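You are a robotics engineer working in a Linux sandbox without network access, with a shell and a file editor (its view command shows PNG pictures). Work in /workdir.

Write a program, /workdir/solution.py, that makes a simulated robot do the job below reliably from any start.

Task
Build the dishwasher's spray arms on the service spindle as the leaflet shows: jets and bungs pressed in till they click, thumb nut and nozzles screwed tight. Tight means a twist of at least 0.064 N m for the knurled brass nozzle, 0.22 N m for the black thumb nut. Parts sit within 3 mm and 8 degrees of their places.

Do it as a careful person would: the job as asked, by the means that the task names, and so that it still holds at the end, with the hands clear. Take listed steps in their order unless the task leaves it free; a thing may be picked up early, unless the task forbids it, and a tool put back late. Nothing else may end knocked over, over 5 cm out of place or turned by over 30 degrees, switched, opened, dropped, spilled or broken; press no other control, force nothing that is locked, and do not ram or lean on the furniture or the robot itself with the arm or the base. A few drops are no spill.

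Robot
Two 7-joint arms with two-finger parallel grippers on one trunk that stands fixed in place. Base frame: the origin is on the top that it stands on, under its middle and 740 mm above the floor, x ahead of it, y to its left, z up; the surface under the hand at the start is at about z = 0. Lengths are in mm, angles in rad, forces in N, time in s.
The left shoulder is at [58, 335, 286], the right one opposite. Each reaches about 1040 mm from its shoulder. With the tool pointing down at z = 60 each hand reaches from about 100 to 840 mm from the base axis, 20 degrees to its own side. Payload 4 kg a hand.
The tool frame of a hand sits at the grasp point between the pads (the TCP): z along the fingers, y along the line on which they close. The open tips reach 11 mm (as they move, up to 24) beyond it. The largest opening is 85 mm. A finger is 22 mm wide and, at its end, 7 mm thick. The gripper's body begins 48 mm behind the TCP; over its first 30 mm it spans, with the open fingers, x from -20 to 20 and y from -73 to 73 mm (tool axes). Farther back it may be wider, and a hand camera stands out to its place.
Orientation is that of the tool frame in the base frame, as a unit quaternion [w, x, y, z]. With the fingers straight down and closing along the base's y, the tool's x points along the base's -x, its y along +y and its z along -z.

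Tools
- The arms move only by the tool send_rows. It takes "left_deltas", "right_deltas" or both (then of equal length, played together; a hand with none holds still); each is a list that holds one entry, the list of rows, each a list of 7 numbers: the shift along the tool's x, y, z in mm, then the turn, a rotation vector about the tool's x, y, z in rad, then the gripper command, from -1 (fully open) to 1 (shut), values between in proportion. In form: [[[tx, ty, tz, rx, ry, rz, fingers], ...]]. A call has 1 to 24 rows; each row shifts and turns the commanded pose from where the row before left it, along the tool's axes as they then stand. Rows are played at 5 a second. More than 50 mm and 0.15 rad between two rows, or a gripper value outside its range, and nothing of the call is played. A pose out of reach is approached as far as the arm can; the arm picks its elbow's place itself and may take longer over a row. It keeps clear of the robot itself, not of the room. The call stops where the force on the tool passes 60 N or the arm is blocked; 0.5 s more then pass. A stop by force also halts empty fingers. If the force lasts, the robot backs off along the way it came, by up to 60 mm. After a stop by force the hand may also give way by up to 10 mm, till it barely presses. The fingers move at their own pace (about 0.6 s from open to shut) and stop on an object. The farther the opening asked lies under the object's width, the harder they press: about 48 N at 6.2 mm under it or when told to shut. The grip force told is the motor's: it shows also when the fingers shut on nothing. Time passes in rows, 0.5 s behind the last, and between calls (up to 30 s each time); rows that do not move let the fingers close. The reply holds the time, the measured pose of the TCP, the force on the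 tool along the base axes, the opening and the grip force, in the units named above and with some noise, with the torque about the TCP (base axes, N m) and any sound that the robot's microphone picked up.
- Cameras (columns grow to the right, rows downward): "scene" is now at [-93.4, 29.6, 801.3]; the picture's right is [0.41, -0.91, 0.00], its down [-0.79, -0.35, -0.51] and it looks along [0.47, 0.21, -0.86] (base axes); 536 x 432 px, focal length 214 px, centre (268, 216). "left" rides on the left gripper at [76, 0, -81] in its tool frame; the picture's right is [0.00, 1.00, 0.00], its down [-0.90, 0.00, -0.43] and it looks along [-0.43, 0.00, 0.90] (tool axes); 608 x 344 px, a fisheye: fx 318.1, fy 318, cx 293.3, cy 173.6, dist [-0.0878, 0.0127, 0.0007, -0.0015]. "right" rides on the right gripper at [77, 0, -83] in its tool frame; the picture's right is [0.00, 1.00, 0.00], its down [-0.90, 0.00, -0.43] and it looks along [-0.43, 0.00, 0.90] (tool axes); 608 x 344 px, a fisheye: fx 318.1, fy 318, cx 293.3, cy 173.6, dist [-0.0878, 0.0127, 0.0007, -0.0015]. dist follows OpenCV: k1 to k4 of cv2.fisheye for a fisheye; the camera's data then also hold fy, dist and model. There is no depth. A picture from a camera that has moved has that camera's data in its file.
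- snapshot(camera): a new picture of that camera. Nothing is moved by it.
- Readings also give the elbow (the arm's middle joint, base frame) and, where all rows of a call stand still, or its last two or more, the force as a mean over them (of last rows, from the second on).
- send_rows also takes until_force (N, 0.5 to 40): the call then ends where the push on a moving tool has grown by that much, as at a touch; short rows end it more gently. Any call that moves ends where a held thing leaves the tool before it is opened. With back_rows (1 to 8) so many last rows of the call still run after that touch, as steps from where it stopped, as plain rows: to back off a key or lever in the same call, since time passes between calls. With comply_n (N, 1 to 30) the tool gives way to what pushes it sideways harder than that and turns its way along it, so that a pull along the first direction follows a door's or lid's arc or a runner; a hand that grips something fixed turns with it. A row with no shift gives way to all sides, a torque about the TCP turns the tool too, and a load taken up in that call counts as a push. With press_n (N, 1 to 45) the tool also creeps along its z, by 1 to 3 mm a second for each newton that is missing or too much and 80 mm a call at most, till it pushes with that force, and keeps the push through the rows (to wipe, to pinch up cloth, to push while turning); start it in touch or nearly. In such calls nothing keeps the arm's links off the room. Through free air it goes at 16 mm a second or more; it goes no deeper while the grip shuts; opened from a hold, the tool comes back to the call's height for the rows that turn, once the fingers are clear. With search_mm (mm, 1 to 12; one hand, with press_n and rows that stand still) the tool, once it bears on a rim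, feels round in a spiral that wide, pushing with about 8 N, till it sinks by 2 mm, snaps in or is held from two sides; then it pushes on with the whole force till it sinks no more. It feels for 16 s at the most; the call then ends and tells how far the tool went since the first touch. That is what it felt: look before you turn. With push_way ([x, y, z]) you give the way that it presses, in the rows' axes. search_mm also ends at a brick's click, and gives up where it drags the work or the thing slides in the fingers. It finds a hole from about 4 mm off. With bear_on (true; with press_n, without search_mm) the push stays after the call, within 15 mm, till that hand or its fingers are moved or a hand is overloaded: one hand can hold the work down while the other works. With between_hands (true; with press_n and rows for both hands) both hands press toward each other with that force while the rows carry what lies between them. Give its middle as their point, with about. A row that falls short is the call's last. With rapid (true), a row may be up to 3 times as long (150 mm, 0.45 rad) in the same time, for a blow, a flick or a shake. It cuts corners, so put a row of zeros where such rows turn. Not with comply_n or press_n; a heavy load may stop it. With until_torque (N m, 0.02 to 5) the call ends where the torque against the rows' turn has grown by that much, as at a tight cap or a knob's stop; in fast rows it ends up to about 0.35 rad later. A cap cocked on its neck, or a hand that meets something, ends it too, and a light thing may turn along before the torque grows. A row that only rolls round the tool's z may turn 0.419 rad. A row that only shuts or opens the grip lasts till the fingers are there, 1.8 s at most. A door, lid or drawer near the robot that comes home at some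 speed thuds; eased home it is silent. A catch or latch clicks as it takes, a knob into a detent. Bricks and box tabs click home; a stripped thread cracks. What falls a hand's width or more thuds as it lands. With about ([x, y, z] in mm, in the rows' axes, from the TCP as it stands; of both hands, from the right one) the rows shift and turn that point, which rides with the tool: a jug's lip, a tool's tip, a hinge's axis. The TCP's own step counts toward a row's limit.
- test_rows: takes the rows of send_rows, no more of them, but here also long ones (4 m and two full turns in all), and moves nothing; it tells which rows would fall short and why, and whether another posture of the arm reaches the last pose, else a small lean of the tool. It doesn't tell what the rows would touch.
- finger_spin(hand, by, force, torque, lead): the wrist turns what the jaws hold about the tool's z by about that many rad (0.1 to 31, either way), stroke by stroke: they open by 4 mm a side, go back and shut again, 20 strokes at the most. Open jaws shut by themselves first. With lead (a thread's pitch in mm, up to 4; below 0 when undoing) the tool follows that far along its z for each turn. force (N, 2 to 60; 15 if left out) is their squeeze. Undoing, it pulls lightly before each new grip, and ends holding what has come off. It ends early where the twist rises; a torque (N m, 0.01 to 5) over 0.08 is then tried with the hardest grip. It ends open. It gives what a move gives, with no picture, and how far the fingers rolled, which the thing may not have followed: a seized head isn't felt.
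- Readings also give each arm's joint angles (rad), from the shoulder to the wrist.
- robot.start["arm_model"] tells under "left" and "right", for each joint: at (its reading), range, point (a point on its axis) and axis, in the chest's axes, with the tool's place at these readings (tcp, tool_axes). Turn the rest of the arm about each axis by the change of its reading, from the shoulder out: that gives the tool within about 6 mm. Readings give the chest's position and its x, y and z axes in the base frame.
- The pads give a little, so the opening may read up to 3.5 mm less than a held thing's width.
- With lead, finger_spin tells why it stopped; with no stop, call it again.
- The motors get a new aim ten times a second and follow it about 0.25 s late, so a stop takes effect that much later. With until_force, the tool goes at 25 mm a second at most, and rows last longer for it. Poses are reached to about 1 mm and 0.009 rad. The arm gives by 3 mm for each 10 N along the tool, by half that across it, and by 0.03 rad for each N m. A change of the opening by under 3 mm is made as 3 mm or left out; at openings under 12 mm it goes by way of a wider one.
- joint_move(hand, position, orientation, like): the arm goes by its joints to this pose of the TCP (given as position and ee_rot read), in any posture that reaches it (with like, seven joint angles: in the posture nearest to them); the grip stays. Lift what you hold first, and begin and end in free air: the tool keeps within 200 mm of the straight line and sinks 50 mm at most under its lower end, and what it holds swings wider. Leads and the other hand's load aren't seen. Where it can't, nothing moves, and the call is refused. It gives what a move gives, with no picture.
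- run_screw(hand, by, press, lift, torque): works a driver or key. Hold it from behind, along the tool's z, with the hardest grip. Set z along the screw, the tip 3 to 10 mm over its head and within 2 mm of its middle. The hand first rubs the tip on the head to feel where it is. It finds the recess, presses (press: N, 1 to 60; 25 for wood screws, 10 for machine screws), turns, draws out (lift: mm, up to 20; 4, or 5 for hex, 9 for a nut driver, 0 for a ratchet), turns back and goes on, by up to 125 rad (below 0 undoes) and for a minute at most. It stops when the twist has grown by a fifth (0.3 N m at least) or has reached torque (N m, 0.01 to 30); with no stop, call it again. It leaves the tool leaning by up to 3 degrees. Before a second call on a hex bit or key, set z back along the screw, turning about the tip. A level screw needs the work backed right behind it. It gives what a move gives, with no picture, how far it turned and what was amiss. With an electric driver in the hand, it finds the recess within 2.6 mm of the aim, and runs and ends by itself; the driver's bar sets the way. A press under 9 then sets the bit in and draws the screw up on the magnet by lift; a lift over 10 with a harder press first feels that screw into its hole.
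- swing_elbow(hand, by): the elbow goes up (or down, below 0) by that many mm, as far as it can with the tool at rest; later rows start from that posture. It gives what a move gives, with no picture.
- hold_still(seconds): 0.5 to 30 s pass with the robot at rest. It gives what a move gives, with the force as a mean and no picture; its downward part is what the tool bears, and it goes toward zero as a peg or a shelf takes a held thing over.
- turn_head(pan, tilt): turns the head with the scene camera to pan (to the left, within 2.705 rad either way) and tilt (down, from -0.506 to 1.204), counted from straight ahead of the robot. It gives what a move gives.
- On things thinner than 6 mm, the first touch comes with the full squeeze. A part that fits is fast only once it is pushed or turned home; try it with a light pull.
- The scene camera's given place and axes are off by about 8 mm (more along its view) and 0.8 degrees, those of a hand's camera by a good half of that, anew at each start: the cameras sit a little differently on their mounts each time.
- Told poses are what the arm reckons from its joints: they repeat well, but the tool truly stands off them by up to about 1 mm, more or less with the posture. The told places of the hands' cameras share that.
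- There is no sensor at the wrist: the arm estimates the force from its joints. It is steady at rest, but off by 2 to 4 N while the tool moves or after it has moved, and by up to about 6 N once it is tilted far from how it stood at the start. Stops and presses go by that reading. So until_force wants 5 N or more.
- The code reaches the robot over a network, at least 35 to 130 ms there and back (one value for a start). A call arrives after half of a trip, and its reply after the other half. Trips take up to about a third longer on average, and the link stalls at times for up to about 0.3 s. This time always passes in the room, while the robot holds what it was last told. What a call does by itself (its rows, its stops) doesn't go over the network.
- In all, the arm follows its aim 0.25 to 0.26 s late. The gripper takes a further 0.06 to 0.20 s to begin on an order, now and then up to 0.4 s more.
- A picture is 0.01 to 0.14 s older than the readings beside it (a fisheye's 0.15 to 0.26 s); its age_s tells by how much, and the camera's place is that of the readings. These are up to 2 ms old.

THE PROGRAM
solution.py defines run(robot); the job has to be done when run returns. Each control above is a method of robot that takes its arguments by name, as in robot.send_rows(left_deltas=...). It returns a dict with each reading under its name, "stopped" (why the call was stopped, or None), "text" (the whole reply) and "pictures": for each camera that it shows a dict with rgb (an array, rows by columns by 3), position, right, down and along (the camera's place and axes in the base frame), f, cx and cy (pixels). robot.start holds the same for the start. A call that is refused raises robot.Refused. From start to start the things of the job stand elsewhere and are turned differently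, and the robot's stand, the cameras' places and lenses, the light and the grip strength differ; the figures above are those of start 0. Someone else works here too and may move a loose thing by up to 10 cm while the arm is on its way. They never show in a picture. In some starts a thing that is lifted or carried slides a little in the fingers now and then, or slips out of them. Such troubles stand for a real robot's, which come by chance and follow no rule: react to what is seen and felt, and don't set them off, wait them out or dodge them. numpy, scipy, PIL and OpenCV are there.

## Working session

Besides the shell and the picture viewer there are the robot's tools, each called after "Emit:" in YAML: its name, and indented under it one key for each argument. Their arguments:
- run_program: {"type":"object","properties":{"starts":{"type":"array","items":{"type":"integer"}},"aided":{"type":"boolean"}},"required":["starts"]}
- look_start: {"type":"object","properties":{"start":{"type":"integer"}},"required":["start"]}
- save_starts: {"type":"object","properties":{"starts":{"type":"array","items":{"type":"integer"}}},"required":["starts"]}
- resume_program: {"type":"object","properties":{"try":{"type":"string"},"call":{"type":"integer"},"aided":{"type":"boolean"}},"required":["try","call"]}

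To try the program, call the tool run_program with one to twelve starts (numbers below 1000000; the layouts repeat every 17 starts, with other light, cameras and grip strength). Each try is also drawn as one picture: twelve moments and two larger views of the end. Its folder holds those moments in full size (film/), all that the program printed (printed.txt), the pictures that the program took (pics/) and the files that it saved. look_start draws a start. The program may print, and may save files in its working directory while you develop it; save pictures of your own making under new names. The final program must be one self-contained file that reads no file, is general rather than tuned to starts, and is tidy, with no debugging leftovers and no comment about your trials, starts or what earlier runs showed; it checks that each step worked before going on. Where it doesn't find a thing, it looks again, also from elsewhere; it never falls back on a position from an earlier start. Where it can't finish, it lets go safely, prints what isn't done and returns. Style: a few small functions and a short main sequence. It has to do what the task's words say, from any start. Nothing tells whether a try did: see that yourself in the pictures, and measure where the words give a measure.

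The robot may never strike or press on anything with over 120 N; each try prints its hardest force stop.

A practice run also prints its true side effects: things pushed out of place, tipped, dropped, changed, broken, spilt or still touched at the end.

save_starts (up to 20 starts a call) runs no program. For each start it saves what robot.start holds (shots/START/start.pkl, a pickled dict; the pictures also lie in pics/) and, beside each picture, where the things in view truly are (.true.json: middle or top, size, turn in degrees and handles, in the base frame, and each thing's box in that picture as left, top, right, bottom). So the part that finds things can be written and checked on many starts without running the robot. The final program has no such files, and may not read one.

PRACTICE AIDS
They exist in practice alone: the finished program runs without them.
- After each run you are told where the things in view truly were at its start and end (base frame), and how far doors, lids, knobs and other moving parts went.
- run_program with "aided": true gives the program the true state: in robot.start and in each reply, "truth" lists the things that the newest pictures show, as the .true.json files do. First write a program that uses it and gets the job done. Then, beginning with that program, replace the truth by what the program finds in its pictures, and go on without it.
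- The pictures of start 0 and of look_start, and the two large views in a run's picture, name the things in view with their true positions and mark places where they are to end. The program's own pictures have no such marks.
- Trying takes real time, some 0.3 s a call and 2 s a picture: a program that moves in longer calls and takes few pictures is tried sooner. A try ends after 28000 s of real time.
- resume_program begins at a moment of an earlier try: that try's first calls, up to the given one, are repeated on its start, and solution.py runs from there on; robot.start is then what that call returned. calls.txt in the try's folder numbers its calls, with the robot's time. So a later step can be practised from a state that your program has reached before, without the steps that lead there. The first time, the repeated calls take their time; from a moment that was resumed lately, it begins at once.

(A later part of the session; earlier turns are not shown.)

```bash
cd /workdir; cat src/a_geom.py src/b_arm.py src/b_kinds.py
```

```text
"""Builds the dishwasher's spray arm set on the service spindle.

Lengths are in mm, angles in degrees unless they belong to joints, poses are 4 x 4 matrices.
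A part's own frame has its origin in the middle of its lower end and z along its axis.
"""
import re
import time
from contextlib import suppress
from dataclasses import dataclass, replace
from functools import lru_cache, partial
from itertools import islice, product

import cv2
import numpy as np
from scipy import ndimage
from scipy.spatial.transform import Rotation

UP = np.array([0.0, 0.0, 1.0])


class Setback(Exception):
    """A step did not work out; it may be tried again."""


class Refusal(Setback):
    """The robot did not take an order."""


class Misplaced(Setback):
    """A part that was let go does not sit where it should."""


# ---------------------------------------------------------------- poses and solids

def shift(x=0.0, y=0.0, z=0.0):
    pose = np.eye(4)
    pose[:3, 3] = x, y, z
    return pose


def turn(axis, degrees):
    pose = np.eye(4)
    i, j = {"x": (1, 2), "y": (2, 0), "z": (0, 1)}[axis]
    c, s = np.cos(np.radians(degrees)), np.sin(np.radians(degrees))
    pose[i, i], pose[i, j], pose[j, i], pose[j, j] = c, -s, s, c
    return pose


def frame(position, rotation):
    pose = np.eye(4)
    pose[:3, :3], pose[:3, 3] = rotation, position
    return pose


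def apply(pose, points):
    return np.asarray(points, float) @ np.swapaxes(pose[..., :3, :3], -1, -2) + (
        pose[..., None, :3, 3] if pose.ndim > 2 else pose[:3, 3])


def unit(vector):
    return vector / (np.linalg.norm(vector, axis=-1, keepdims=True) + 1e-12)


def heading(vector):
    return np.degrees(np.arctan2(vector[1], vector[0]))


def angle(a, b):
    return np.degrees(np.arccos(np.clip(unit(a) @ unit(b), -1, 1)))


inv = np.linalg.inv
DOWN = turn("y", 180)
CAMERA_AHEAD = turn("x", 180)


def box(x, y, z):
    """A solid is (pose of its middle, half sizes, radius by which it is rounded about z)."""
    return shift(*np.mean([x, y, z], 1)), np.abs(np.diff([x, y, z]).ravel()) / 2, 0.0


def rod(radius, z):
    return shift(z=np.mean(z)), np.array([0, 0, (z[1] - z[0]) / 2]), radius


def placed(pose, solids):
    return [(pose @ middle, half, radius) for middle, half, radius in solids]


def clearance(balls, solids):
    """The least gap between balls (rows of x, y, z, radius) and solids, told up to 30 mm."""
    balls = balls.reshape(-1, 4)
    low, high = (balls[:, :3] - balls[:, 3:]).min(0), (balls[:, :3] + balls[:, 3:]).max(0)
    least = 30.0
    for middle, half, radius in solids:
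        span = np.abs(middle[:3, :3]) @ (half + [radius, radius, 0]) + least
        if (middle[:3, 3] + span < low).any() or (middle[:3, 3] - span > high).any():
            continue
        d = np.abs((balls[:, :3] - middle[:3, 3]) @ middle[:3, :3]) - half
        side = np.hypot(*np.maximum(d[:, :2], 0).T) + np.minimum(d[:, :2].max(1), 0) - radius
        gap = np.hypot(np.maximum(side, 0), np.maximum(d[:, 2], 0)) + np.minimum(np.maximum(side, d[:, 2]), 0)
        least = min(least, (gap - balls[:, 3]).min())
    return least


def fill(x, y, z, radius):
    """Balls that fill a box."""
    steps = [np.linspace(a + radius, b - radius, int(np.ceil((b - a - 2 * radius) / (1.5 * radius))) + 1)
             if b - a > 2 * radius else [(a + b) / 2] for a, b in (x, y, z)]
    return np.array([[*p, radius] for p in product(*steps)])


def carried(poses, balls):
    points = apply(np.asarray(poses), balls[:, :3])
    return np.concatenate([points, np.broadcast_to(balls[:, 3:], points[..., :1].shape)], -1)


# ---------------------------------------------------------------- the arms

PAD = 11.0          # half the width of a finger
FULL = 85.0         # the widest opening
EFFORT = np.array([1, 1, 1, 1, 1.5, 1.5, 0.5])
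HAND = np.vstack([fill((-20, 20), (-44, 44), (-95, -46), 8), fill((-58, -30), (-20, 20), (-118, -76), 7),
                  fill((40, 100), (-16, 16), (-122, -77), 8), fill((-52, 85), (-52, 52), (-185, -130), 24),
                  [[0, 0, -122, 42], [0, 0, -200, 48], [0, 0, -250, 48]]])


def reach(opening):
    """How far the finger tips stand beyond the TCP."""
    return np.sqrt(57 ** 2 - (opening / 2 - 6) ** 2) - 32.8


@lru_cache(None)
def hand_balls(opening):
    """The hand as balls in the tool's frame."""
    y, z = opening / 2, reach(opening)
    link = [fill((-19, 19), (b - 16, b), (c - 8, c + 8), 8)
            for b, c in np.linspace((y + 30, z - 46), (67 + opening / 11, -64), 5)]
    finger = np.vstack([fill((-PAD, PAD), (y, y + 7), (z - 10, z), 1.75),
                        fill((-PAD, PAD), (y, y + 13.5), (z - 35, z - 7), 3.4),
                        fill((-16, 16), (y, y + 24), (z - 56, z - 33), 6), *link])
    return np.vstack([finger, finger * [1, -1, 1, 1], HAND])


class Arm:
    """One arm: its kinematics, its readings and its moves."""

    def __init__(self, robot, side):
        self.robot, self.side = robot, side
        model = robot.start["arm_model"][side]
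        points = np.array(model["point"]) + robot.start["chest position"]
        self.low, self.high = np.array(model["range"]).T
        self.shoulder = np.array([*points[0, :2], points[1, 2]])
        self.upper, self.fore = np.linalg.norm(points[[3, 5]] - points[[1, 3]], axis=1)
        self.hand = np.linalg.norm(np.add(model["tcp"], robot.start["chest position"]) - points[5])
        self.sign, along = np.ones(7), [UP, points[3] - points[1], points[5] - points[3], points[6] - points[5]]
        self.sign[::2] = np.sign(np.sum(np.array(model["axis"])[::2] * along, 1))
        self.lens = np.eye(4)
        self.rest = np.array([240, 700 * np.sign(self.shoulder[1]), 340])
        self.load = self.grip = self.held = self.origin = None
        self.clicks, self.aside = 0, np.zeros(3)
        self.read(robot.start)
        self.asked = FULL

    def read(self, reply):
        self.reply = reply
        w, x, y, z = reply[self.side + "_ee_rot"]
        self.pose = frame(reply[self.side + "_position"], Rotation.from_quat([x, y, z, w]).as_matrix())
        self.joints = np.array(reply[self.side + "_joint angles"])
        self.force = np.array(reply[self.side + "_force"])
        self.opening = reply[self.side + "_opening"]
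        self.clicks += len(re.findall("heard:.*(snap|click)", reply.get("text", "")))
        if self.load and self.opening < self.held - 3:
            thing, self.held = self.load, self.opening
            if self.opening < 4:
                self.unload().gone = True
            raise Setback(f"the {thing.kind.name} slipped")
        return reply

    def do(self, control, **arguments):
        try:
            return self.read(getattr(self.robot, control)(**arguments))
        except self.robot.Refused as refusal:
            raise Refusal(str(refusal)) from refusal

    def unload(self):
        thing, self.load = self.load, None
        thing.pose = self.pose @ inv(self.grip)
        return thing

    @property
    def parked(self):
        return abs(self.pose[1, 3] - self.rest[1]) < 20 and self.pose[2, 3] > self.rest[2] - 20

    def forward(self, joints):
        """Elbow, wrist and tool pose for rows of joint angles."""
        q = np.atleast_2d(joints) * self.sign
        upper = Rotation.from_euler("ZYZ", q[:, :3])
        fore = upper * Rotation.from_euler("Y", q[:, 3:4])
        tool = fore * Rotation.from_euler("ZYZ", q[:, 4:] + [0, 0, np.pi])
        elbow = self.shoulder + upper.apply(UP) * self.upper
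        wrist = elbow + fore.apply(UP) * self.fore
        poses = np.tile(np.eye(4), (len(q), 1, 1))
        poses[:, :3, :3], poses[:, :3, 3] = tool.as_matrix(), wrist + tool.apply(UP) * self.hand
        return elbow, wrist, poses

    def postures(self, pose):
        """Joint angles for a tool pose, one row per elbow swivel and branch, and what each costs."""
        line = pose[:3, 3] - pose[:3, 2] * self.hand - self.shoulder
        far = np.linalg.norm(line)
        if not self.upper - self.fore + 1 < far < self.upper + self.fore - 12:
            return None
        swivel = np.radians(np.arange(-60, 61, 12.0))
        along = (self.upper ** 2 - self.fore ** 2 + far ** 2) / (2 * far)
        side = unit(np.cross(UP, line))
        out = np.outer(np.cos(swivel), np.cross(line / far, side)) + np.outer(np.sin(swivel), side)
        elbow = line / far * along + out * np.sqrt(self.upper ** 2 - along ** 2)
        z, fore = unit(elbow), unit(line - elbow)
        y = unit(np.cross(z, fore))
        bend = np.arccos(np.sum(z * fore, 1))
        first = zyz(np.stack([np.cross(y, z), y, z], 2))
        last = zyz(np.stack([np.cross(y, fore), y, fore], 1) @ pose[:3, :3] * [-1, -1, 1])
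        q = np.vstack([np.column_stack([a, bend, b]) for a in first for b in last]) * self.sign
        q = (q + np.pi) % (2 * np.pi) - np.pi
        room = np.minimum(q - self.low, self.high - q).min(1)
        cost = (np.tile(swivel, 4) ** 2 + 0.15 * q[:, 2] ** 2 + 0.1 * q[:, 4] ** 2
                + 8 * np.maximum(0.3 - room, 0) + 6 * np.maximum(0.35 - np.abs(q[:, 5]), 0))
        return q, np.where(room > 0.06, cost, np.inf)

    def posture(self, poses, start, gap=None):
        """The best joint angles at the first of some poses, such that the others follow smoothly."""
        found = [self.postures(pose) for pose in poses]
        if any(f is None for f in found):
            return None, np.inf
        q = np.array([f[0] for f in found])
        cost = np.max([f[1] for f in found], 0) + 0.35 * (np.abs(q[0] - start) * EFFORT).max(1)
        if len(poses) > 1:
            cost[np.abs(np.diff(q, axis=0)).max((0, 2)) > 0.7] = np.inf
        for best in np.argsort(cost)[:6]:
            if np.isfinite(cost[best]) and (gap is None or gap(self.link_balls(q[:, best])) > 8):
                return q[0, best], cost[best]
        return None, np.inf

    def raised(self, joints, height):
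        """The nearest posture with the tool higher by so much."""
        found = self.postures(shift(z=height) @ self.forward(joints)[2][0])
        if found is None:
            return joints
        far = np.abs(found[0] - joints).max(1) + np.isinf(found[1]) * 9
        return found[0][far.argmin()] if far.min() < 1.2 else joints

    def link_balls(self, joints):
        elbow, wrist, _ = self.forward(joints)
        points = np.concatenate([np.linspace((self.shoulder + elbow) / 2, elbow, 5), np.linspace(elbow, wrist, 7)])
        return np.concatenate([points, np.full(points[..., :1].shape, 52.0)], -1)

    def solids(self):
        """This arm as it stands, as an obstacle for the other."""
        elbow, wrist, poses = self.forward(self.joints)
        ends = [self.shoulder, elbow[0], wrist[0], poses[0, :3, 3]]
        return [(frame(a, Rotation.align_vectors([b - a], [UP])[0].as_matrix()) @ middle, half, radius)
                for a, b, wide in zip(ends, ends[1:], (70, 70, 105))
                for middle, half, radius in [rod(wide, (-50, np.linalg.norm(b - a) + 50))]]

    def send(self, rows, **options):
        fingers = 1 - 2 * self.asked / FULL
        rows = [[*map(float, row), float(fingers)] for row in rows]
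        return self.do("send_rows", **{self.side + "_deltas": [rows]}, **options)

    def rows_to(self, pose, step):
        way = inv(self.pose) @ pose
        spin = Rotation.from_matrix(way[:3, :3]).as_rotvec()
        n = int(np.ceil(max(np.linalg.norm(way[:3, 3]) / step, np.linalg.norm(spin) / 0.12, 1)))
        return [[*Rotation.from_rotvec(-spin * i / n).apply(way[:3, 3] / n), *spin / n] for i in range(n)]

    def glide(self, pose, step=30, **options):
        """Goes straight to a pose; tells whether it got there."""
        rows = self.rows_to(pose, step)
        for i in range(0, len(rows), 24):
            if self.send(rows[i:i + 24], **options)["stopped"]:
                return False
        return np.linalg.norm(self.pose[:3, 3] - pose[:3, 3]) < 2.5

    def nudge(self, way, step=10, **options):
        """Shifts the tool by a vector in the base frame."""
        return self.glide(shift(*way) @ self.pose, step, **options)

    def lower(self, pose):
        """Lets the tool down till it bears on something; tells how far above a pose that is."""
        for _ in range(4):
            height = self.pose[2, 3]
            if self.glide(pose, 4, until_force=8) or height - self.pose[2, 3] < 1:
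                break
        return self.pose[2, 3] - pose[2, 3]

    def press(self, force, rows=None, **options):
        """Pushes straight down."""
        rows = np.zeros((3, 6)) if rows is None else rows
        return self.send(rows, press_n=force, push_way=(-self.pose[2, :3]).tolist(), **options)

    def fingers(self, opening):
        self.asked = float(np.clip(opening, 0, FULL))
        self.send(np.zeros((1, 6)))

    def swing(self, start, end, pose=None, splits=4):
        """Follows the straight line between two sets of joint angles, in pieces that keep close to it."""
        line = self.forward(np.linspace(start, end, 9))[2]
        points, pose = line[:, :3, 3], line[-1] if pose is None else pose
        bulge = np.linalg.norm(points - np.linspace(points[0], points[-1], 9), axis=1).max()
        if not splits or bulge < 130 and points[:, 2].min() > points[[0, -1], 2].min() - 30:
            x, y, z, w = Rotation.from_matrix(pose[:3, :3]).as_quat().tolist()
            with suppress(Refusal):
                if self.do("joint_move", hand=self.side, position=pose[:3, 3].tolist(),
                           orientation=[w, x, y, z], like=end.tolist())["stopped"]:
                    raise Setback(f"the {self.side} arm is held up")
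                return
        if not splits:
            raise Setback(f"the {self.side} arm finds no way")
        self.swing(start, (start + end) / 2, None, splits - 1)
        self.swing((start + end) / 2, end, pose, splits - 1)


def zyz(m):
    """Both sets of z-y-z Euler angles of rotation matrices."""
    a = np.column_stack([np.arctan2(m[:, 1, 2], m[:, 0, 2]), np.arccos(np.clip(m[:, 2, 2], -1, 1)),
                         np.arctan2(m[:, 2, 1], -m[:, 2, 0])])
    return a, a * [1, -1, 1] + [np.pi, 0, np.pi]




# ---------------------------------------------------------------- the things of the job

@dataclass(eq=False)
class Kind:
    """A shape: convex pieces for the cameras, solids for the planner."""
    name: str
    colour: str
    pieces: list
    solids: list
    round: bool
    hold: float = 0     # how far above its foot the finger tips take it

    def __post_init__(self):
        corners = np.vstack(self.pieces)
        low, high = corners.min(0), corners.max(0)
        self.size, self.middle = high - low, (low + high) / 2
        _, self.width, self.height = self.size
        self.balls = fill(*zip(low, high), min(high - low) / 2)
        self.span = np.linalg.norm(high - low) / 2


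@dataclass(eq=False)
class Thing:
    kind: Kind
    pose: np.ndarray
    loose: bool = True
    views: tuple = ()   # the pictures taken since it came to lie here
    gone: bool = False  # it has to be looked for
    sure: bool = False  # it was looked for, and found where it had been

    @property
    def middle(self):
        return apply(self.pose, self.kind.middle)

    @property
    def solids(self):
        return placed(self.pose, self.kind.solids)

    def inside(self, point):
        """How far within a flat thing's outline a point lies."""
        return (self.kind.size / 2 - np.abs(apply(inv(self.pose), point)))[:2].min()


def turned(name, colour, hold, *pieces):
    """A round part; each piece is a list of (height, radius)."""
    a = np.radians(np.arange(0, 360, 15))
    corners = [np.vstack([np.column_stack([r * np.cos(a), r * np.sin(a), 0 * a + z]) for z, r in piece])
               for piece in pieces]
    solids = [rod(max(r for _, r in piece), (piece[0][0], piece[-1][0])) for piece in pieces]
    return Kind(name, colour, corners, solids, True, hold)


def slab(name, colour, height, *quarter, hold=0):
    """A flat thing, from the corners of a quarter of its outline."""
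    corners = np.array([(x * i, y * j, z) for x, y in quarter for i, j, z in product((1, -1), (1, -1), (0, height))], float)
    return Kind(name, colour, [corners], [box(*zip(corners.min(0), corners.max(0)))], False, hold)


RING = turned("bearing ring", "white", 1.5, [(0, 17), (9, 17)])
SLEEVE = turned("spacer sleeve", "white", 12, [(0, 12.5), (30, 12.5)])
NUT = turned("thumb nut", "black", 4, [(0, 17), (18, 17)])
JET = turned("jet", "blue", 9.5, [(0, 3), (1.5, 4.4), (8, 4.4)], [(8, 8), (19.3, 8), (23.4, 6)])
BUNG = turned("bung", "red", 10.5, [(0, 5), (1.5, 6.4), (9, 6.4)], [(9, 10.5), (22, 10.5)])
NOZZLE = turned("nozzle", "brass", 9, [(0, 2.6), (1.2, 3.8), (7, 3.8)], [(7, 9.4), (19.5, 9.4), (25, 4)])
WASH_ARM = slab("wash arm", "grey", 22, (0, 20.5), (157, 14), (162, 10), hold=4)
RINSE_ARM = slab("rinse arm", "grey", 14, (0, 13.5), (96, 9.8), (100, 6), hold=1.5)
BIG_BLOCK = slab("big block", "wood", 14, (87.5, 41.5))
SMALL_BLOCK = slab("small block", "wood", 14, (42, 18))

PLATE = slab("stand", "grey", 8, (67.5, 162))
PLATE.pieces[0][:, 2] *= 0.8    # its bevelled edge shows a little below its top
SPINDLE = shift(-17.5)    # the spindle's foot in the plate's frame
PLATE.solids += placed(SPINDLE, [
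    rod(22, (0, 20)), rod(15.5, (0, 28)), rod(6, (0, 118)), box((61, 73), (-18.5, 18.5), (0, 89)),
    *[s for j in (1, -1) for s in (box((61, 73), (j * 11.5, j * 18.5), (0, 100)),
                                   box((-16, 16), (j * 124, j * 154), (0, 37)),
                                   box((-23, 23), (j * 124, j * 136), (0, 51)))]])


@dataclass
class Seat:
    """A part's place on the spindle, with the heights that its foot passes on the way there."""
    kind: Kind
    rim: float          # it meets the spindle or its hole
    rest: float         # it sinks no farther by itself
    home: float         # it is pressed or screwed home
    x: float = 0
    y: float = 0
    heading: float = 0
    lead: float = 0     # of its thread
    twist: float = 0    # N m to tighten it with, well above what counts as tight
    part: Thing = None
    clicks: int = 0     # how many had been heard before the part came
    turned: float = 0   # rad
    slides: int = 0

    def lowest(self, grip):
        """How low the part's foot gets while it is held."""
        return max(self.rest, self.rim + SKIM - grip.free_foot) if self.x or self.y else self.rest

    def pose(self, stand, height):
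        return stand.pose @ SPINDLE @ shift(self.x, self.y, height) @ turn("z", self.heading)


def leaflet():
    return [Seat(RING, 118, 28, 28),
            Seat(WASH_ARM, 118, 37, 37, heading=90),
            *[Seat(JET, 59, 52, 51, y=y) for y in (45, -45, 80, -80, 113, -113)],
            *[Seat(BUNG, 59, 56, 50, y=y) for y in (146, -146)],
            Seat(SLEEVE, 118, 59, 59),
            Seat(RINSE_ARM, 118, 89, 89),
            Seat(NUT, 118, 112, 103, lead=1.5, twist=0.4),
            *[Seat(NOZZLE, 103, 99, 96, x=x, lead=1, twist=0.15) for x in (83, -83)]]
```

```bash
cd /workdir; cat src/c_scene.py src/d_vision.py src/e_find.py
```

```text
# ---------------------------------------------------------------- the room to move in

CELL = 8.0
CORNER = np.array([-140.0, -900.0, 0.0])
FLOOR = CORNER + CELL * np.stack(np.meshgrid(np.arange(130), np.arange(255), [0], indexing="ij"), -1)[:, :, 0]
TALLEST = 275       # nothing on the bench is taller than the leaflet
ROBOT = placed(shift(), [rod(75, (0, 900))]) + [s for y in (330, -330) for s in placed(shift(60, y), [rod(62, (0, 345))])]
ROUGH = np.vstack([fill((-22, 22), (-72, 72), (-90, 24), 22), fill((-60, 102), (-24, 24), (-126, -74), 24),
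                   HAND[HAND[:, 3] > 20]])


class Scene:
    """Known things as solids, and all else that stands on the bench as a field of distances."""

    def __init__(self, arms):
        self.arms, self.ready, self.things, self.lost, self.stand = arms, [], [], [], None
        self.margin = CELL / 2
        self.set_clutter(np.full(FLOOR.shape[:2], TALLEST))

    def set_clutter(self, heights):
        self.heights = heights
        self.room = ndimage.distance_transform_edt(np.arange(0, TALLEST + 110, CELL) >= heights[..., None], CELL)

    @property
    def clicks(self):
        return sum(arm.clicks for arm in self.arms)

    @property
    def fixtures(self):
        """What stands up from the stand."""
        return [s for thing in self.things if thing.kind.hold and not thing.loose for s in thing.solids] + (
            self.stand.solids[1:] if self.stand else [])

    def gap(self, balls, skip=None, more=()):
        balls = balls.reshape(-1, 4)
        room = ndimage.map_coordinates(self.room, (balls[:, :3] - CORNER).T / CELL, order=1, mode="nearest")
        solids = [s for thing in self.things if thing is not skip for s in thing.solids]
        return min((np.minimum(room - self.margin, balls[:, 2]) - balls[:, 3]).min(),
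                   clearance(balls, [*solids, *ROBOT, *more]))

    def path_gap(self, arm, path):
        """The least gap of arm, hand and load along straight lines between sets of joint angles."""
        q = np.vstack([np.linspace(a, b, int(np.abs(b - a).max() / 0.08) + 2) for a, b in zip(path, path[1:])])
        hand = ROUGH if arm.load is None else np.vstack([ROUGH, carried(inv(arm.grip), arm.load.kind.balls)])
        balls = np.vstack([carried(arm.forward(q)[2], hand).reshape(-1, 4), arm.link_balls(q).reshape(-1, 4)])
        return self.gap(balls, arm.load, [s for other in self.arms if other is not arm for s in other.solids()])

    def route(self, arm, goal):
        start, dice = arm.joints, np.random.default_rng(0)
        paths = [[start, goal]]
        for height in (80, 160, 260):
            paths += [[start, arm.raised((start + goal) / 2, height), goal],
                      [start, arm.raised(start, height), arm.raised(goal, height), goal]]
        for spread in np.linspace(0.2, 0.9, 150):
            via = np.clip((start + goal) / 2 + dice.normal(0, spread, 7), arm.low + 0.2, arm.high - 0.2)
            paths.append([start, paths[4][1], via, paths[4][2], goal])
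        need = min(22, self.path_gap(arm, [start, start]) - 3, self.path_gap(arm, [goal, goal]) - 3)
        for path in paths:
            if self.path_gap(arm, path) > need:
                return path
        raise Setback(f"no free way for the {arm.side} arm")

    def travel(self, arm, pose, joints):
        """Takes the tool through free air to a pose."""
        path = self.route(arm, joints)
        for a, b in zip(path, path[1:]):
            arm.swing(a, b, pose if b is joints else None)

    def visit(self, arm, poses):
        """Goes to the handiest of some poses; tells whether there was one."""
        others = [s for other in self.arms if other is not arm for s in other.solids()]
        gap = partial(self.gap, skip=arm.load, more=others)
        plans = [(*arm.posture([pose], arm.joints, gap), pose) for pose in poses if gap(carried(pose, ROUGH)) > 15]
        joints, cost, pose = min(plans, key=lambda plan: plan[1], default=(None, np.inf, None))
        if joints is not None:
            self.travel(arm, pose, joints)
        return joints is not None

    def use(self, arm):
        """Makes room for one arm."""
        for other in self.arms:
            if other is not arm:
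                self.park(other)

    def park(self, arm):
        if not arm.parked:
            if not self.visit(arm, [shift(*arm.rest) @ turn("z", a) @ CAMERA_AHEAD for a in range(0, 360, 30)]):
                raise Setback(f"the {arm.side} arm cannot draw back")


# ---------------------------------------------------------------- pictures

MIRRORING = ("grey", "white", "black")      # the sides of such things take on the green of the bench


def ramp(value, none, full):
    return np.clip((value - none) / (full - none), 0, 1)


class View:
    """A hand camera's picture, with its colours taken relative to the green of the bench."""

    def __init__(self, arm, picture):
        self.arm = arm
        self.mount = frame(picture["position"], np.transpose([picture[k] for k in ("right", "down", "along")]))
        self.focal, self.centre = np.array([picture["f"], picture["fy"]]), np.array([picture["cx"], picture["cy"]])
        self.bend = [*picture["dist"][::-1], 1]
        rgb = cv2.GaussianBlur(picture["rgb"].astype(np.float32), (0, 0), 0.6)
        self.seen = cv2.erode(self.free_field(rgb), np.ones((7, 7), np.uint8), borderValue=0).astype(np.float32)
        red, green, blue = cv2.split(rgb / self.bench_colour(rgb[self.seen > 0]))
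        self.light = (red + green + blue) / 3
        self.purple = ((red + blue) / 2 - green) / (self.light + 0.1)
        self.warm = (red - blue) / (self.light + 0.1)
        bench = (1 - self.share("any")) * self.seen
        self.light /= (cv2.blur(self.light * bench, (61, 61)) + 0.03) / (cv2.blur(bench, (61, 61)) + 0.03)

    def free_field(self, rgb):
        """The pixels inside the lens circle that the fingers leave free."""
        free = np.ones(rgb.shape[:2], np.uint8)
        _, labels = cv2.connectedComponents((cv2.blur(rgb, (3, 3)).max(2) < 6).astype(np.uint8))
        free[np.isin(labels, labels[[0, 0, -1, -1], [0, -1, 0, -1]]) & (labels > 0)] = 0
        balls = carried(self.arm.pose, hand_balls(round(self.arm.opening))[:-len(HAND)])
        sizes = (balls[:, 3] + 4) * self.focal[0] / np.linalg.norm(balls[:, :3] - self.pose[:3, 3], axis=1)
        for (u, v), size in zip(self.project(balls[:, :3]), sizes):
            cv2.circle(free, (int(u), int(v)), int(size), 0, -1)
        return free

    def hide(self, solids):
        """Leaves out of the picture what some solids cover."""
        a = np.radians(np.arange(22.5, 360, 45))
        ring = np.column_stack([np.cos(a), np.sin(a), 0 * a])
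        for middle, half, radius in solids:
            corners = (np.array(list(product((-1, -0.5, 0, 0.5, 1), (-1, 1), (-1, 1))))[:, None] * half + ring * (radius + 1.5))
            pixels = self.project(apply(middle, corners.reshape(-1, 3)))
            cv2.fillConvexPoly(self.seen, cv2.convexHull(pixels.astype(np.int32)), 0)

    @staticmethod
    def bench_colour(pixels):
        pixels = pixels[::5] + 1
        tint = pixels / pixels[:, 1:2]
        green = (pixels[:, 1] > 45) & (tint[:, 0] < 1.03) & (tint[:, 2] < 0.95) & (tint[:, 0] + tint[:, 2] < 1.8)
        if green.sum() < 200:
            return np.float32([125, 138, 107])
        return np.median(tint[green], 0) * np.percentile(pixels[green, 1], 70).astype(np.float32)

    @property
    def pose(self):
        return self.mount @ self.arm.lens

    def project(self, points):
        pose = self.pose
        local = (points - pose[:3, 3]) @ pose[:3, :3]
        out = np.hypot(local[..., 0], local[..., 1]) + 1e-9
        tilt = np.minimum(np.arctan2(out, local[..., 2]), 1.5)
        return local[..., :2] * (tilt * np.polyval(self.bend, tilt ** 2) / out)[..., None] * self.focal + self.centre

    def share(self, colour):
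        """How well each pixel has a colour, from 0 to 1."""
        purple, warm, light = self.purple, self.warm, self.light
        if colour == "blue":
            return ramp(-warm, 0.25, 0.7)
        if colour == "red":
            return ramp(purple, 0.22, 0.42) * ramp(warm, 0.2, 0.6)
        if colour == "brass":
            return ramp(warm - 3 * purple, 0.25, 0.85)
        if colour == "wood":
            return ramp(warm, 0.2, 0.5)
        if colour == "any":
            return np.maximum(ramp(purple, 0.02, 0.11), ramp(np.abs(warm), 0.2, 0.5))
        plain = ramp(np.abs(warm), 0.5, 0.3)
        if colour == "black":
            return ramp(cv2.blur(purple, (3, 3)), 0.025, 0.09) * plain * ramp(light, 1, 0.7)
        return ramp(purple, 0.05, 0.125) * (plain * ramp(light, 0.8, 1.5) if colour == "white" else 1)


def sample(image, pixels):
    return cv2.remap(image, pixels.astype(np.float32), None, cv2.INTER_LINEAR)


def outline(view, kind, pose):
    """Points on a thing's silhouette, their pixels, and the way out of it there."""
    eye, hulls, found = view.pose[:3, 3], [], []
    for piece in kind.pieces:
        corners = apply(pose, piece)
        if kind.colour in MIRRORING and abs(pose[2, 2]) > 0.8:
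            corners = corners[(piece[:, 2] > 0) == (pose[2, 2] > 0)]
        flat = ((corners - eye)[:, :2] * eye[2] / (eye[2] - corners[:, 2:])).astype(np.float32)
        order = cv2.convexHull(flat, returnPoints=False).ravel()
        hulls.append(np.column_stack([corners, flat])[[*order, order[0]]])
    for hull in hulls:
        along = np.append(0, np.linalg.norm(np.diff(hull[:, 3:], axis=0), axis=1).cumsum())
        stops = np.linspace(0, along[-1], int(min(along[-1] / 1.5, 150)), endpoint=False)
        points = np.column_stack([np.interp(stops, along, column) for column in hull.T])
        pixels = view.project(points[:, :3])
        ways = unit(np.roll(pixels, -1, 0) - np.roll(pixels, 1, 0))[:, ::-1] * [-1, 1]
        outer = [all(cv2.pointPolygonTest(other[:, 3:].astype(np.float32), point[3:].tolist(), False) < 0
                     for other in hulls if other is not hull) for point in points]
        found.append(np.column_stack([points[:, :3], pixels, ways])[outer])
    return np.split(np.vstack(found), [3, 5], 1)


def edges(view, share, kind, pose, within):
    """For the visible points of the silhouette: how far out the picture's edge lies, and how clear it is."""
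    points, pixels, ways = outline(view, kind, pose)
    steps = np.arange(-within - 3, within + 3.1, 0.25)
    lines = pixels[:, None] + ways[:, None] * steps[:, None]
    seen = sample(view.seen, lines[:, len(steps) // 2 + np.array([-8, 8])]).min(1) > 0.99
    slope = np.arange(-12, 13) * np.exp(-(np.arange(-12, 13) / 6.5) ** 2)
    drop = -ndimage.correlate1d(sample(share, lines), slope / slope[13:].sum())[:, 12:-12]
    drop *= sample(view.seen, lines)[:, 12:-12]
    best = (drop * (1 - 0.4 * (steps[12:-12] / within) ** 2)).argmax(1)
    return points[seen], ways[seen], steps[12:-12][best][seen], drop[np.arange(len(best)), best][seen]


def match(kind, pose, shares):
    """How clearly a thing shows at a pose, from 0 to 1; shares holds the colour's share for each view."""
    clear, weights = [], []
    for view, share in shares.items():
        ray = view.pose[:3, 3] - pose[:3, 3]
        zoom = max(0.75 * view.focal[0] / np.linalg.norm(ray), 1)
        _, _, miss, drop = edges(view, share, kind, pose, round(5 * zoom) / 2)
        if len(miss) > 10:
            glare = np.clip(np.median(miss) / zoom, -1.25, 0.5)
            clear += list(ramp(drop, 0.1, 0.65) * np.exp(-(miss / zoom - glare) ** 2))
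            weights += [unit(ray)[2] ** 2 / (ray @ ray)] * len(miss)
    return np.average(clear, weights=weights) if len(clear) > 15 else 0.0


def fit(kind, pose, shares, within=(6, 3, 1.5), roam=50, rise=0.1, lean=0.2, lens_of=None):
    """Lays a thing's silhouette on the edges in the pictures, searching so many mm to either side.

    roam, rise and lean tell how far its place, height and tilt may give.
    With lens_of, that arm's camera mount is fitted too.
    """
    lens = [8, 8, 8, 0.02, 0.02, 0.02] if lens_of else [1e-6] * 6
    stiff = np.array([roam, roam, rise, np.radians(lean), np.radians(lean), roam / 100, *lens, 1]) ** -2.0
    total = np.zeros(13)
    for span in within:
        middle, rows, misses, clear = apply(pose, kind.middle), [], [], []
        for view, share in shares.items():
            eye, axes = view.pose[:3, 3], view.pose[:3, :3]
            width = round(max(span * view.focal[0] / np.linalg.norm(eye - middle), 2))
            points, ways, miss, drop = edges(view, share, kind, pose, width)
            slope = np.einsum("nkj,nj->nk", view.project(points[:, None] + np.eye(3)) - view.project(points)[:, None], ways)
            rows.append(np.column_stack([slope, np.cross(points - middle, slope), -slope @ axes,
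                                         -np.cross(points - eye, slope) @ axes, np.ones(len(points))]))
            misses.append(miss)
            clear.append(ramp(drop, 0.15, 0.6))
        rows, misses, clear = np.vstack(rows), np.concatenate(misses) - total[12], np.concatenate(clear)
        step = np.zeros(13)
        for tolerance in span * np.array([2, 1, 0.6, 0.4, 0.4]):
            weights = clear / (1 + ((misses - rows @ step) / tolerance) ** 2) ** 2
            step = np.linalg.solve(rows.T * weights @ rows + np.diag(stiff), rows.T @ (weights * misses) - stiff * total)
        total += step
        pose = frame(middle + step[:3], Rotation.from_rotvec(step[3:6]).as_matrix()) @ shift(*-middle) @ pose
        if lens_of:
            lens_of.lens = lens_of.lens @ frame(step[6:9], Rotation.from_rotvec(step[9:12]).as_matrix())
    return pose


# ---------------------------------------------------------------- finding things

PLAN = np.stack(np.meshgrid(np.arange(-20, 760, 2.0), np.arange(-800, 1100, 2.0), [0], indexing="ij"), -1)[:, :, 0]


def plan_of(kind, views):
    """Where on the bench a kind's colour lies, as seen from above."""
    total, weights, level = 0, 0.02, PLAN + UP * (kind.height if kind.colour in MIRRORING else 11)
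    for view in views:
        pixels = view.project(level)
        weight = sample(view.seen, pixels) * unit(view.pose[:3, 3] - level)[..., 2].astype(np.float32) ** 4
        total, weights = total + weight * sample(view.share(kind.colour), pixels), weights + weight
    return total / weights


def spots(kind, plan):
    """Places (x, y, heading) at which a plan looks like a kind's footprint, best first."""
    size, scores = int(kind.span / 2) + 9, []
    headings = [0] if kind.round else np.arange(-90, 90, 5)
    for a in headings:
        body = np.zeros((2 * size + 1,) * 2, np.uint8)
        corners = apply(turn("z", a), np.vstack(kind.pieces))[:, 1::-1] / 2 + size
        cv2.fillConvexPoly(body, cv2.convexHull(corners.round().astype(np.int32)), 1)
        away = ndimage.distance_transform_edt(1 - body)
        rim = (away > 2) & (away < 7)
        scores.append(cv2.filter2D(plan, -1, body / body.sum() - rim / rim.sum()))
    best = np.max(scores, 0)
    peaks = np.argwhere((best == ndimage.maximum_filter(best, int(kind.width / 2))) & (best > 0.15))
    return [(*PLAN[i, j, :2], headings[np.argmax([score[i, j] for score in scores])])
            for i, j in sorted(peaks, key=lambda peak: -best[tuple(peak)])]


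def lying(kind, x, y, floor, a):
    """A round part on its side with its head towards a; its own x points up."""
    return shift(x, y, floor + kind.width / 2) @ turn("z", a + 180) @ turn("y", -90) @ shift(z=-kind.height / 2)


def rolled_up(pose):
    """A round part's pose, turned about its axis so that its own x points up as far as it can."""
    return pose @ turn("z", heading(pose[2]))


def rests(kind, x, y, floor, a):
    """The ways a thing may have come to rest at a place."""
    poses = [shift(x, y, floor) @ turn("z", a)]
    if kind.round:
        poses += [lying(kind, x, y, floor, a) for a in range(0, 360 if len(kind.pieces) > 1 else 180, 45)]
    if kind.round and len(kind.pieces) > 1:
        poses.append(shift(x, y, floor + kind.height) @ DOWN)
    return poses


def clearest(views, colour, point, count=4):
    """The views that show a point best, each with its share of a colour."""
    rays = {view: view.pose[:3, 3] - point for view in views if sample(view.seen, view.project(point[None, None]))[0, 0]}
    ranked = sorted(rays, key=lambda view: np.linalg.norm(rays[view]) / unit(rays[view])[2])
    return {view: view.share(colour) for view in ranked[:count]}


def identify(kind, views, spot, things):
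    """The best pose for a thing of a kind near a spot, and how clearly it shows there."""
    x, y, a = spot
    shares = clearest(views, kind.colour, np.array([x, y, 11.0]), 4 if kind.round else 8)
    if not shares:
        return None, 0
    under = [(thing.kind.height, thing.inside([x, y, 0])) for thing in things if not thing.kind.hold]
    floors = [z for z, depth in under if depth > -3] + ([0] if all(depth < 10 for _, depth in under) else [])
    within = (6, 4, 3, 1.5) if kind.round else (14, 8, 4, 2, 1.5)
    poses = [fit(kind, pose, shares, within) for floor in floors for pose in rests(kind, x, y, floor, a)]
    score, pose = max(((match(kind, pose, shares) - 0.08 * (pose[2, 2] < -0.8), pose) for pose in poses), key=lambda pair: pair[0])
    if not kind.round:
        return pose, score
    leaning = fit(kind, pose, shares, (4, 3, 2, 1.5), rise=4, lean=20)
    if angle(leaning[:3, 2], pose[:3, 2]) > 10 and match(kind, leaning, shares) > score + 0.12:
        return rolled_up(leaning), match(kind, leaning, shares)
    return rolled_up(pose), score


def detect(kind, count, views, things, allowed):
    """Up to so many things of a kind that are none of the known things."""
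    def free(x, y, others):
        return clearance(np.array([x, y, 11, 3.0]), [s for t in others if t.loose or not kind.round or kind.colour in MIRRORING for s in t.solids]) > 0

    places = [spot for spot in spots(kind, plan_of(kind, views)) if allowed(*spot[:2]) and free(*spot[:2], things)]
    found = []
    for pose, score in sorted((identify(kind, views, spot, things) for spot in places[:count + 3]), key=lambda pair: -pair[1]):
        if score > 0.45 and len(found) < count and free(*apply(pose, kind.middle)[:2], found):
            found.append(Thing(kind, pose, kind.hold > 0, tuple(views)))
    return found


def covered(thing):
    """The cells of the bench under a thing and just around it."""
    local = np.abs(apply(inv(thing.pose), FLOOR + thing.middle * UP) - thing.kind.middle)
    return (local < thing.kind.size / 2 + 12).all(-1)


def clutter(views, things):
    """How high something may stand on each cell of the bench, leaving out the known things."""
    benches = {view: cv2.erode(np.uint8((cv2.blur(view.share("any"), (3, 3)) < 0.3) * view.seen), np.ones((5, 5)))
               for view in views}
    heights, standing = np.zeros(FLOOR.shape[:2]), np.ones(FLOOR.shape[:2], bool)
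    for thing in things:
        standing &= ~covered(thing)
    for z in np.arange(CELL / 2, TALLEST, CELL):
        for view, bench in benches.items():
            u, v = np.clip(view.project(FLOOR[standing] + UP * z), 0, np.subtract(bench.shape[::-1], 1)).astype(int).T
            standing[standing] = bench[v, u] == 0
        heights += standing * CELL
    return heights
```

```bash
cd /workdir; cat src/f_plan.py src/g_look.py
```

```text
# ---------------------------------------------------------------- planning

TRAVEL = 155    # the height of the finger tips on their way from one place to the next
HOVER = 45      # how far above a grip the hand looks at the thing
SKIM = 1.3      # the finger tips' distance from what a thing lies on


@dataclass
class Grip:
    pose: np.ndarray    # of the tool in the thing's frame
    width: float
    cost: float = 0
    entry: float = 0    # how far the hand comes in from the side, to reach under something

    @property
    def free_foot(self):
        """How far the thing's foot stands out below the fingers."""
        return apply(self.pose, [[x, 0, reach(self.width)] for x in (-PAD, PAD)])[:, 2].min()


@dataclass
class Descent:
    """How an arm brings its hand straight down to a pose."""
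    arm: Arm
    pose: np.ndarray
    top: np.ndarray
    joints: np.ndarray
    opening: float
    cost: float
    aside: np.ndarray   # from the pose to where the hand comes down


def cheapest(options):
    return min(filter(None, options), key=lambda option: option.cost, default=None)


def pinch(width, tilt, x, z):
    """The tool leaning by tilt from z towards x, with the lower corner of the finger tips at (x, z)."""
    return shift(x, 0, z) @ turn("y", tilt) @ DOWN @ shift(PAD, 0, -reach(width))


def aliases(kind, pose):
    """The poses in which a thing looks the same."""
    if abs(pose[2, 2]) > 0.5:
        return [pose @ turn("z", a) for a in range(0, 360, 10 if kind.round else 180)]
    return [pose] if len(kind.pieces) > 1 else [pose, pose @ shift(z=kind.height) @ turn("x", 180)]


def building_grips(kind, pose):
    """Grips that leave a part's foot free."""
    width, flip = kind.width, turn("z", 180)
    if not kind.round:
        return [Grip(pinch(width, tilt, x + PAD, kind.hold), width, abs(x) / 60 + abs(tilt) / 40)
                for tilt, x in product((0, 20, 35), (-70, -40, -25, 25, 40, 70))]
    if pose[2, 2] > 0.5:
        return [Grip(pinch(width, 0, PAD, kind.hold), width)] + [
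            Grip(pinch(width, tilt, x, kind.hold) @ side, width, tilt / 50)
            for (tilt, x), side in product(((18, 7), (32, 4), (45, 3)), (np.eye(4), flip))]
    if pose[2, 2] > -0.5:
        return [Grip(pinch(width, tilt, 2 * PAD * np.cos(np.radians(tilt)) - width / 2 + SKIM, z), width, 0.5 * (z < 8))
                for tilt, z in ((58, 5.5), (65, 5.5), (69, 8.5), (74, 8.5), (80, 8.5))]
    return []


def moving_grips(kind, pose):
    """Grips that only serve to take a thing somewhere else."""
    sides = np.eye(4), turn("z", 180)
    if pose[2, 2] < -0.5:
        return [Grip(pinch(kind.width, 135, SKIM - kind.width / 2, kind.height - 17) @ side, kind.width) for side in sides]
    if pose[2, 2] > 0.5:
        return building_grips(kind, pose)
    corners, grips = np.vstack(kind.pieces), []
    leans = (0, 11), (0, 16), (10, 9), (15, 16), (20, 6), (30, 4), (40, 2), (55, 0), (68, -2), (78, -3)
    for a, (tilt, x), side in product(range(0, 360, 15), leans, sides):
        ground = shift(-kind.width / 2, 0, 0.55 * kind.height) @ turn("y", 90) @ turn("z", a)
        across = apply(inv(ground), corners)[:, 1]
        width = np.ptp(across)
        for roll in (0, 12, -12) if tilt < 20 else (0,):
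            axle = ground @ shift(0, across.min() + width / 2, kind.width / 2) @ turn("x", roll)
            grips.append(Grip(axle @ pinch(width, tilt, x, SKIM + abs(roll) / 3 - kind.width / 2) @ side, width,
                              tilt / 50 + (x > PAD) / 2 + abs(roll) / 10 + 1.5 * (a % 90 > 0) + 0.7 * (a % 180 > 0),
                              entry=50 * (tilt > 50)))
    return grips


def descent(scene, arm, pose, grip, thing=None):
    """How an arm gets its fingers round a thing for a grip at a pose, or None."""
    gap, aside = partial(scene.gap, skip=thing), unit(pose[:3, 2] * [-1, -1, 0]) * grip.entry
    foot = shift(*aside) @ pose
    top = shift(z=max(TRAVEL - apply(pose, UP * reach(grip.width))[2], 60)) @ foot
    way = [top, shift(z=HOVER) @ foot, pose]
    if not np.isfinite(arm.posture(way, arm.joints)[1]):
        return None
    for spare in (14, 7) if grip.width else (0,):
        hand = hand_balls(round(grip.width + spare))
        if gap(carried([shift(*aside * i / 5) @ pose for i in range(5 if grip.entry else 1)], hand)) < 0.2:
            continue
        room = gap(carried([shift(z=h) @ foot for h in (4, 12, 25, 45, 70, 100)], hand))
        if room > (4 if spare > 7 else 1.2):
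            joints, effort = arm.posture(way, arm.joints, gap)
            cost = grip.cost + effort + 0.4 * max(5 - room, 0) + 0.4 * (spare == 7)
            return None if joints is None else Descent(arm, pose, top, joints, grip.width + spare, cost, aside)
    return None


def descent_to(scene, arm, grip, kind, pose, thing=None):
    """The best descent that puts a grip on a thing at a pose."""
    return cheapest(descent(scene, arm, alias @ grip.pose, grip, thing) for alias in aliases(kind, pose))


@dataclass
class Carry:
    thing: Thing
    grip: Grip
    take: Descent
    leave: Descent

    @property
    def cost(self):
        return self.take.cost + self.leave.cost + 0.7 * self.take.arm.parked


def seatings(scene, seat, attitude):
    """For a part that stands or lies so: the grips with which it can be seated, each with its descent."""
    options = [(grip, descent_to(scene, arm, grip, seat.kind, seat.pose(scene.stand, seat.lowest(grip))))
               for arm, grip in product(scene.ready, building_grips(seat.kind, attitude))]
    return sorted((option for option in options if option[1]), key=lambda option: option[1].cost)


def best_carry(scene, thing, pose, options):
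    """The best way to take a thing from a pose to its seat, or None."""
    best = None
    for grip, leave in options:
        if best is None or leave.cost + grip.cost < best.cost:
            take = descent_to(scene, leave.arm, grip, thing.kind, pose, thing)
            best = cheapest([best, take and Carry(thing, grip, take, leave)])
    return best


def plan_building(scene, seat, things):
    """The best way to take one of some things straight to a seat, or None."""
    attitudes = {round(thing.pose[2, 2]): thing.pose for thing in things}
    options = {up: seatings(scene, seat, pose) for up, pose in attitudes.items()}
    return cheapest(best_carry(scene, thing, thing.pose, options[round(thing.pose[2, 2])]) for thing in things)


def free_poses(scene, arm, thing, attitude):
    """For one roomy place on the bench after another, the poses in which a thing could be left there."""
    kind, y = thing.kind, scene.stand.middle[1]
    x_half, y_half = np.array([kind.span, kind.span if kind.round else kind.width / 2]) + 40
    footprint = fill((-x_half, x_half), (-y_half, y_half), (3, 19), 8)
    places = np.array([(x, y + dy, 0) for x in range(180, 521, 30) for dy in range(-390, 391, 30)])
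    effort = (np.abs(np.linalg.norm((places - arm.shoulder)[:, :2], axis=1) - 430)
              + 0.4 * np.linalg.norm(places - thing.middle, axis=1))
    for place in places[effort.argsort()]:
        grounds = [shift(*place) @ turn("z", a) for a in range(0, 360, 360 if kind.round and attitude[2, 2] > 0.5 else 30)]
        poses = [ground @ attitude for ground in grounds if scene.gap(carried(ground, footprint), thing) > 2]
        if poses:
            yield poses


def plan_leaving(scene, arm, thing, grip, seat):
    """The best descent that leaves a thing on the free bench, such that it can be taken from there to a seat."""
    attitude = np.eye(4) if thing.pose[2, 2] > 0.5 else lying(thing.kind, 0, 0, 0, 0)
    options = seatings(scene, seat, attitude)
    for poses in islice(free_poses(scene, arm, thing, attitude), 0, 90, 3):
        leaves = []
        for pose in poses:
            leave = descent_to(scene, arm, grip, thing.kind, pose, thing)
            onward = leave and best_carry(scene, thing, pose, options)
            if onward:
                leave.cost += onward.cost
                leaves.append(leave)
        if leaves:
            return cheapest(leaves)
    return None


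def plan_moving(scene, thing, seat):
    """A way to move a thing to where it is easier to take, or None."""
    takes = []
    for grip in sorted(moving_grips(thing.kind, thing.pose), key=lambda grip: grip.cost):
        if len(takes) > 3 and grip.cost > min(cost for cost, _, _ in takes):
            break
        for arm in scene.ready:
            take = descent_to(scene, arm, grip, thing.kind, thing.pose, thing)
            if take:
                takes.append((take.cost + 0.7 * arm.parked, grip, take))
    for _, grip, take in sorted(takes, key=lambda option: option[0])[:4]:
        leave = plan_leaving(scene, take.arm, thing, replace(grip, entry=0), seat)
        if leave:
            return Carry(thing, grip, take, leave)
    return None


# ---------------------------------------------------------------- looking

OVERVIEW = [(340, 380, 0), (300, 700, 45), (560, 640, 30), (640, 330, 0), (580, 40, -20), (330, 60, -45)]
STOCK = {BIG_BLOCK: 1, SMALL_BLOCK: 1, WASH_ARM: 1, RINSE_ARM: 1, JET: 6, BUNG: 2, NOZZLE: 2, RING: 1, SLEEVE: 1, NUT: 1}


def look(arm):
    time.sleep(0.3)     # pictures lag behind the arm
    return View(arm, arm.robot.snapshot(camera=arm.side)["pictures"][arm.side])


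def camera_over(point, height, side, lean=0):
    """Tool poses from which the hand's camera sees a point from a side, from above or leaning down to it."""
    over = shift(*point[:2]) @ turn("z", side) @ turn("y", lean) @ shift(z=height)
    return [over @ turn("y", tilt) @ shift(45) @ CAMERA_AHEAD for tilt in (0, -15, 15)]


def overview(scene, arm):
    """Pictures of the bench before one arm, from above all that may stand on it."""
    views, mirror = [], np.sign(arm.shoulder[1])
    for x, y, a in OVERVIEW:
        if not scene.stand or abs(y * mirror - scene.stand.middle[1]) < 600:
            if scene.visit(arm, [shift(x, y * mirror, TALLEST + 55) @ turn("z", a * mirror) @ CAMERA_AHEAD]):
                views.append(look(arm))
    return views


def find_stand(scene, views):
    for stand in detect(PLATE, 1, views, [], lambda x, y: True):
        ahead = heading(stand.pose[:, 0]) + 180 * (stand.pose[0, 0] < 0)
        stand.pose = shift(*stand.pose[:2, 3]) @ turn("z", ahead)
        scene.stand = stand
        scene.things.append(stand)


def calibrate(scene, arm, views):
    """Looks at the stand from all sides to learn how the camera sits on the hand; returns the pictures that can be trusted."""
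    stand, close = scene.stand, []
    out = unit((stand.middle - arm.shoulder) * [1, 1, 0])
    for side, height in ((135, 190), (45, 230), (-45, 190), (-135, 230)):
        if any(scene.visit(arm, camera_over(stand.middle - out * back, height, heading(out) + side)) for back in (0, 90, 170)):
            close.append(look(arm))
    if len(close) < 3:
        return []
    shares = {view: view.share(PLATE.colour) for view in views + close}
    pose = fit(PLATE, stand.pose, shares, (12, 8, 5, 3, 2, 1.5, 1.5), 0.02 if scene.ready else 50, 0.01, 0.01, arm)
    if match(PLATE, pose, shares) < 0.5:
        return []
    stand.pose = pose
    scene.ready.append(arm)
    return views + close


def in_work_area(scene, x, y):
    """Tells whether a place belongs to this job, rather than to the next one or to the leaflet."""
    i, j = np.round((np.array([x, y]) - CORNER[:2]) / CELL).astype(int)
    return abs(y - scene.stand.middle[1]) < 520 and scene.heights[i, j] < 100


def survey(scene):
    """Finds the stand, the parts, and what else is in the way."""
    views = []
    for arm in scene.arms:
        arm.nudge(UP * max(TALLEST + 55 - arm.pose[2, 3], 0), 40)
    for arm in scene.arms:
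        if not scene.stand or np.linalg.norm((scene.stand.middle - arm.shoulder)[:2]) < 830:
            scene.use(arm)
            wide = overview(scene, arm)
            if not scene.stand:
                find_stand(scene, wide)
            if scene.stand:
                scene.set_clutter(clutter(views + wide, scene.things))
                views += calibrate(scene, arm, wide)
    if not scene.ready:
        raise Setback("the stand is not to be seen")
    scene.set_clutter(clutter(views, scene.things))
    for view in views:
        view.hide(scene.fixtures)
    for kind, count in STOCK.items():
        scene.things += detect(kind, count, views, scene.things, partial(in_work_area, scene))
    scene.set_clutter(clutter(views, scene.things))
    for kind, count in STOCK.items():
        while kind.hold and sum(thing.kind is kind for thing in scene.things) < count:
            seek(scene, kind, scene.stand.middle)


def glance(scene, point, side, lean):
    """A picture of a place on the bench, by whichever arm gets there."""
    for arm in sorted(scene.ready, key=lambda arm: np.linalg.norm(point - arm.shoulder) + 300 * arm.parked):
        out = unit((point - arm.shoulder) * [1, 1, 0])
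        scene.use(arm)
        arm.asked = FULL
        for height, along in product((200, 280), (0, 90, -90, 170)):
            if scene.visit(arm, camera_over(point + out * along, height, side + (0 if lean else heading(out)), lean)):
                arm.fingers(FULL)
                view = look(arm)
                view.hide(scene.fixtures)
                return [view]
    return []


def seek(scene, kind, near):
    """Looks for one more thing of a kind: near a place, under the spray arms, and all over the bench."""
    looks = [(np.array([x, scene.stand.middle[1] + y, 0]), (60, -60), 0) for x in (210, 450) for y in range(-400, 401, 200)]
    looks += [(apply(scene.stand.pose @ SPINDLE, [0, y, 0]), (155, 205), 40) for y in (70, -70)]
    for place, sides, lean in [(near * [1, 1, 0], (60, -60), 0), *sorted(looks, key=lambda item: np.linalg.norm(item[0] - near))]:
        views = [view for side in sides for view in glance(scene, place, side, lean)]
        found = views and detect(kind, 1, views, scene.things, lambda x, y: (
            in_work_area(scene, x, y) and np.hypot(x - place[0], y - place[1]) < (110 if lean else 190)))
        if found:
            scene.things += found
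            scene.set_clutter(scene.heights * ~covered(found[0]))
            found[0].sure = np.linalg.norm(found[0].middle - near) < 3
            return
    raise Setback(f"a {kind.name} is not to be found")


def close_look(scene, arm, thing):
    """Mends a thing's pose by a picture from just above it; returns the move that the hand's aim needs."""
    kind, before, view = thing.kind, thing.pose, look(arm)
    view.hide(scene.fixtures)
    close = {view: view.share(kind.colour)}
    if len(edges(view, close[view], kind, before, 1)[0]) < 20:
        return np.eye(4)
    pose = fit(kind, before, close, (6, 4, 2, 1.5))
    there = match(kind, pose, close) > 0.45
    thing.views = (*thing.views, view)
    if there and not kind.round:
        pose = fit(kind, pose, clearest(thing.views, kind.colour, thing.middle, 6), (6, 3, 1.5))
        there = np.linalg.norm((pose - before)[:3, 3]) < 3
    elif there:
        other, score = identify(kind, thing.views, (*apply(pose, kind.middle)[:2], 0), scene.things)
        if len(thing.views) > 1 and tilt_between(kind, other, pose) > 15 and score > match(
                kind, pose, clearest(thing.views, kind.colour, thing.middle)) + 0.03:
            thing.pose = other
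            raise Setback(f"the {kind.name} lies otherwise")
        spin = Rotation.align_vectors([pose[:3, 2]], [before[:3, 2]])[0].as_matrix()
        pose = frame(apply(pose, kind.middle), spin) @ shift(*-thing.middle) @ before
    if there:
        thing.pose = pose
    elif not thing.sure:
        thing.gone = True
        raise Setback(f"the {kind.name} is no longer there")
    return thing.pose @ inv(before)


def has_slid(arm):
    """Tells by a picture whether a small coloured part has slid along the finger pads."""
    view, kind = look(arm), arm.load.kind
    share, slides, steps = ramp(view.share(kind.colour), 0, 0.3), np.arange(-12, 13), np.arange(-14, 15, 2)
    scores = np.zeros(len(slides))
    for i, slide in enumerate(slides):
        points, pixels, ways = outline(view, kind, arm.pose @ shift(slide) @ inv(arm.grip))
        between = np.abs(apply(inv(arm.pose), points)[:, 1]) < kind.width / 4
        scores[i] = np.mean(-np.sign(steps) * sample(share, pixels[between, None] + ways[between, None] * steps[:, None]))
    return scores.max() > scores[np.abs(slides) <= 3].max() + 0.05


def tilt_between(kind, a, b):
    tilt = angle(a[:3, 2], b[:3, 2])
    return tilt if len(kind.pieces) > 1 else min(tilt, 180 - tilt)
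```

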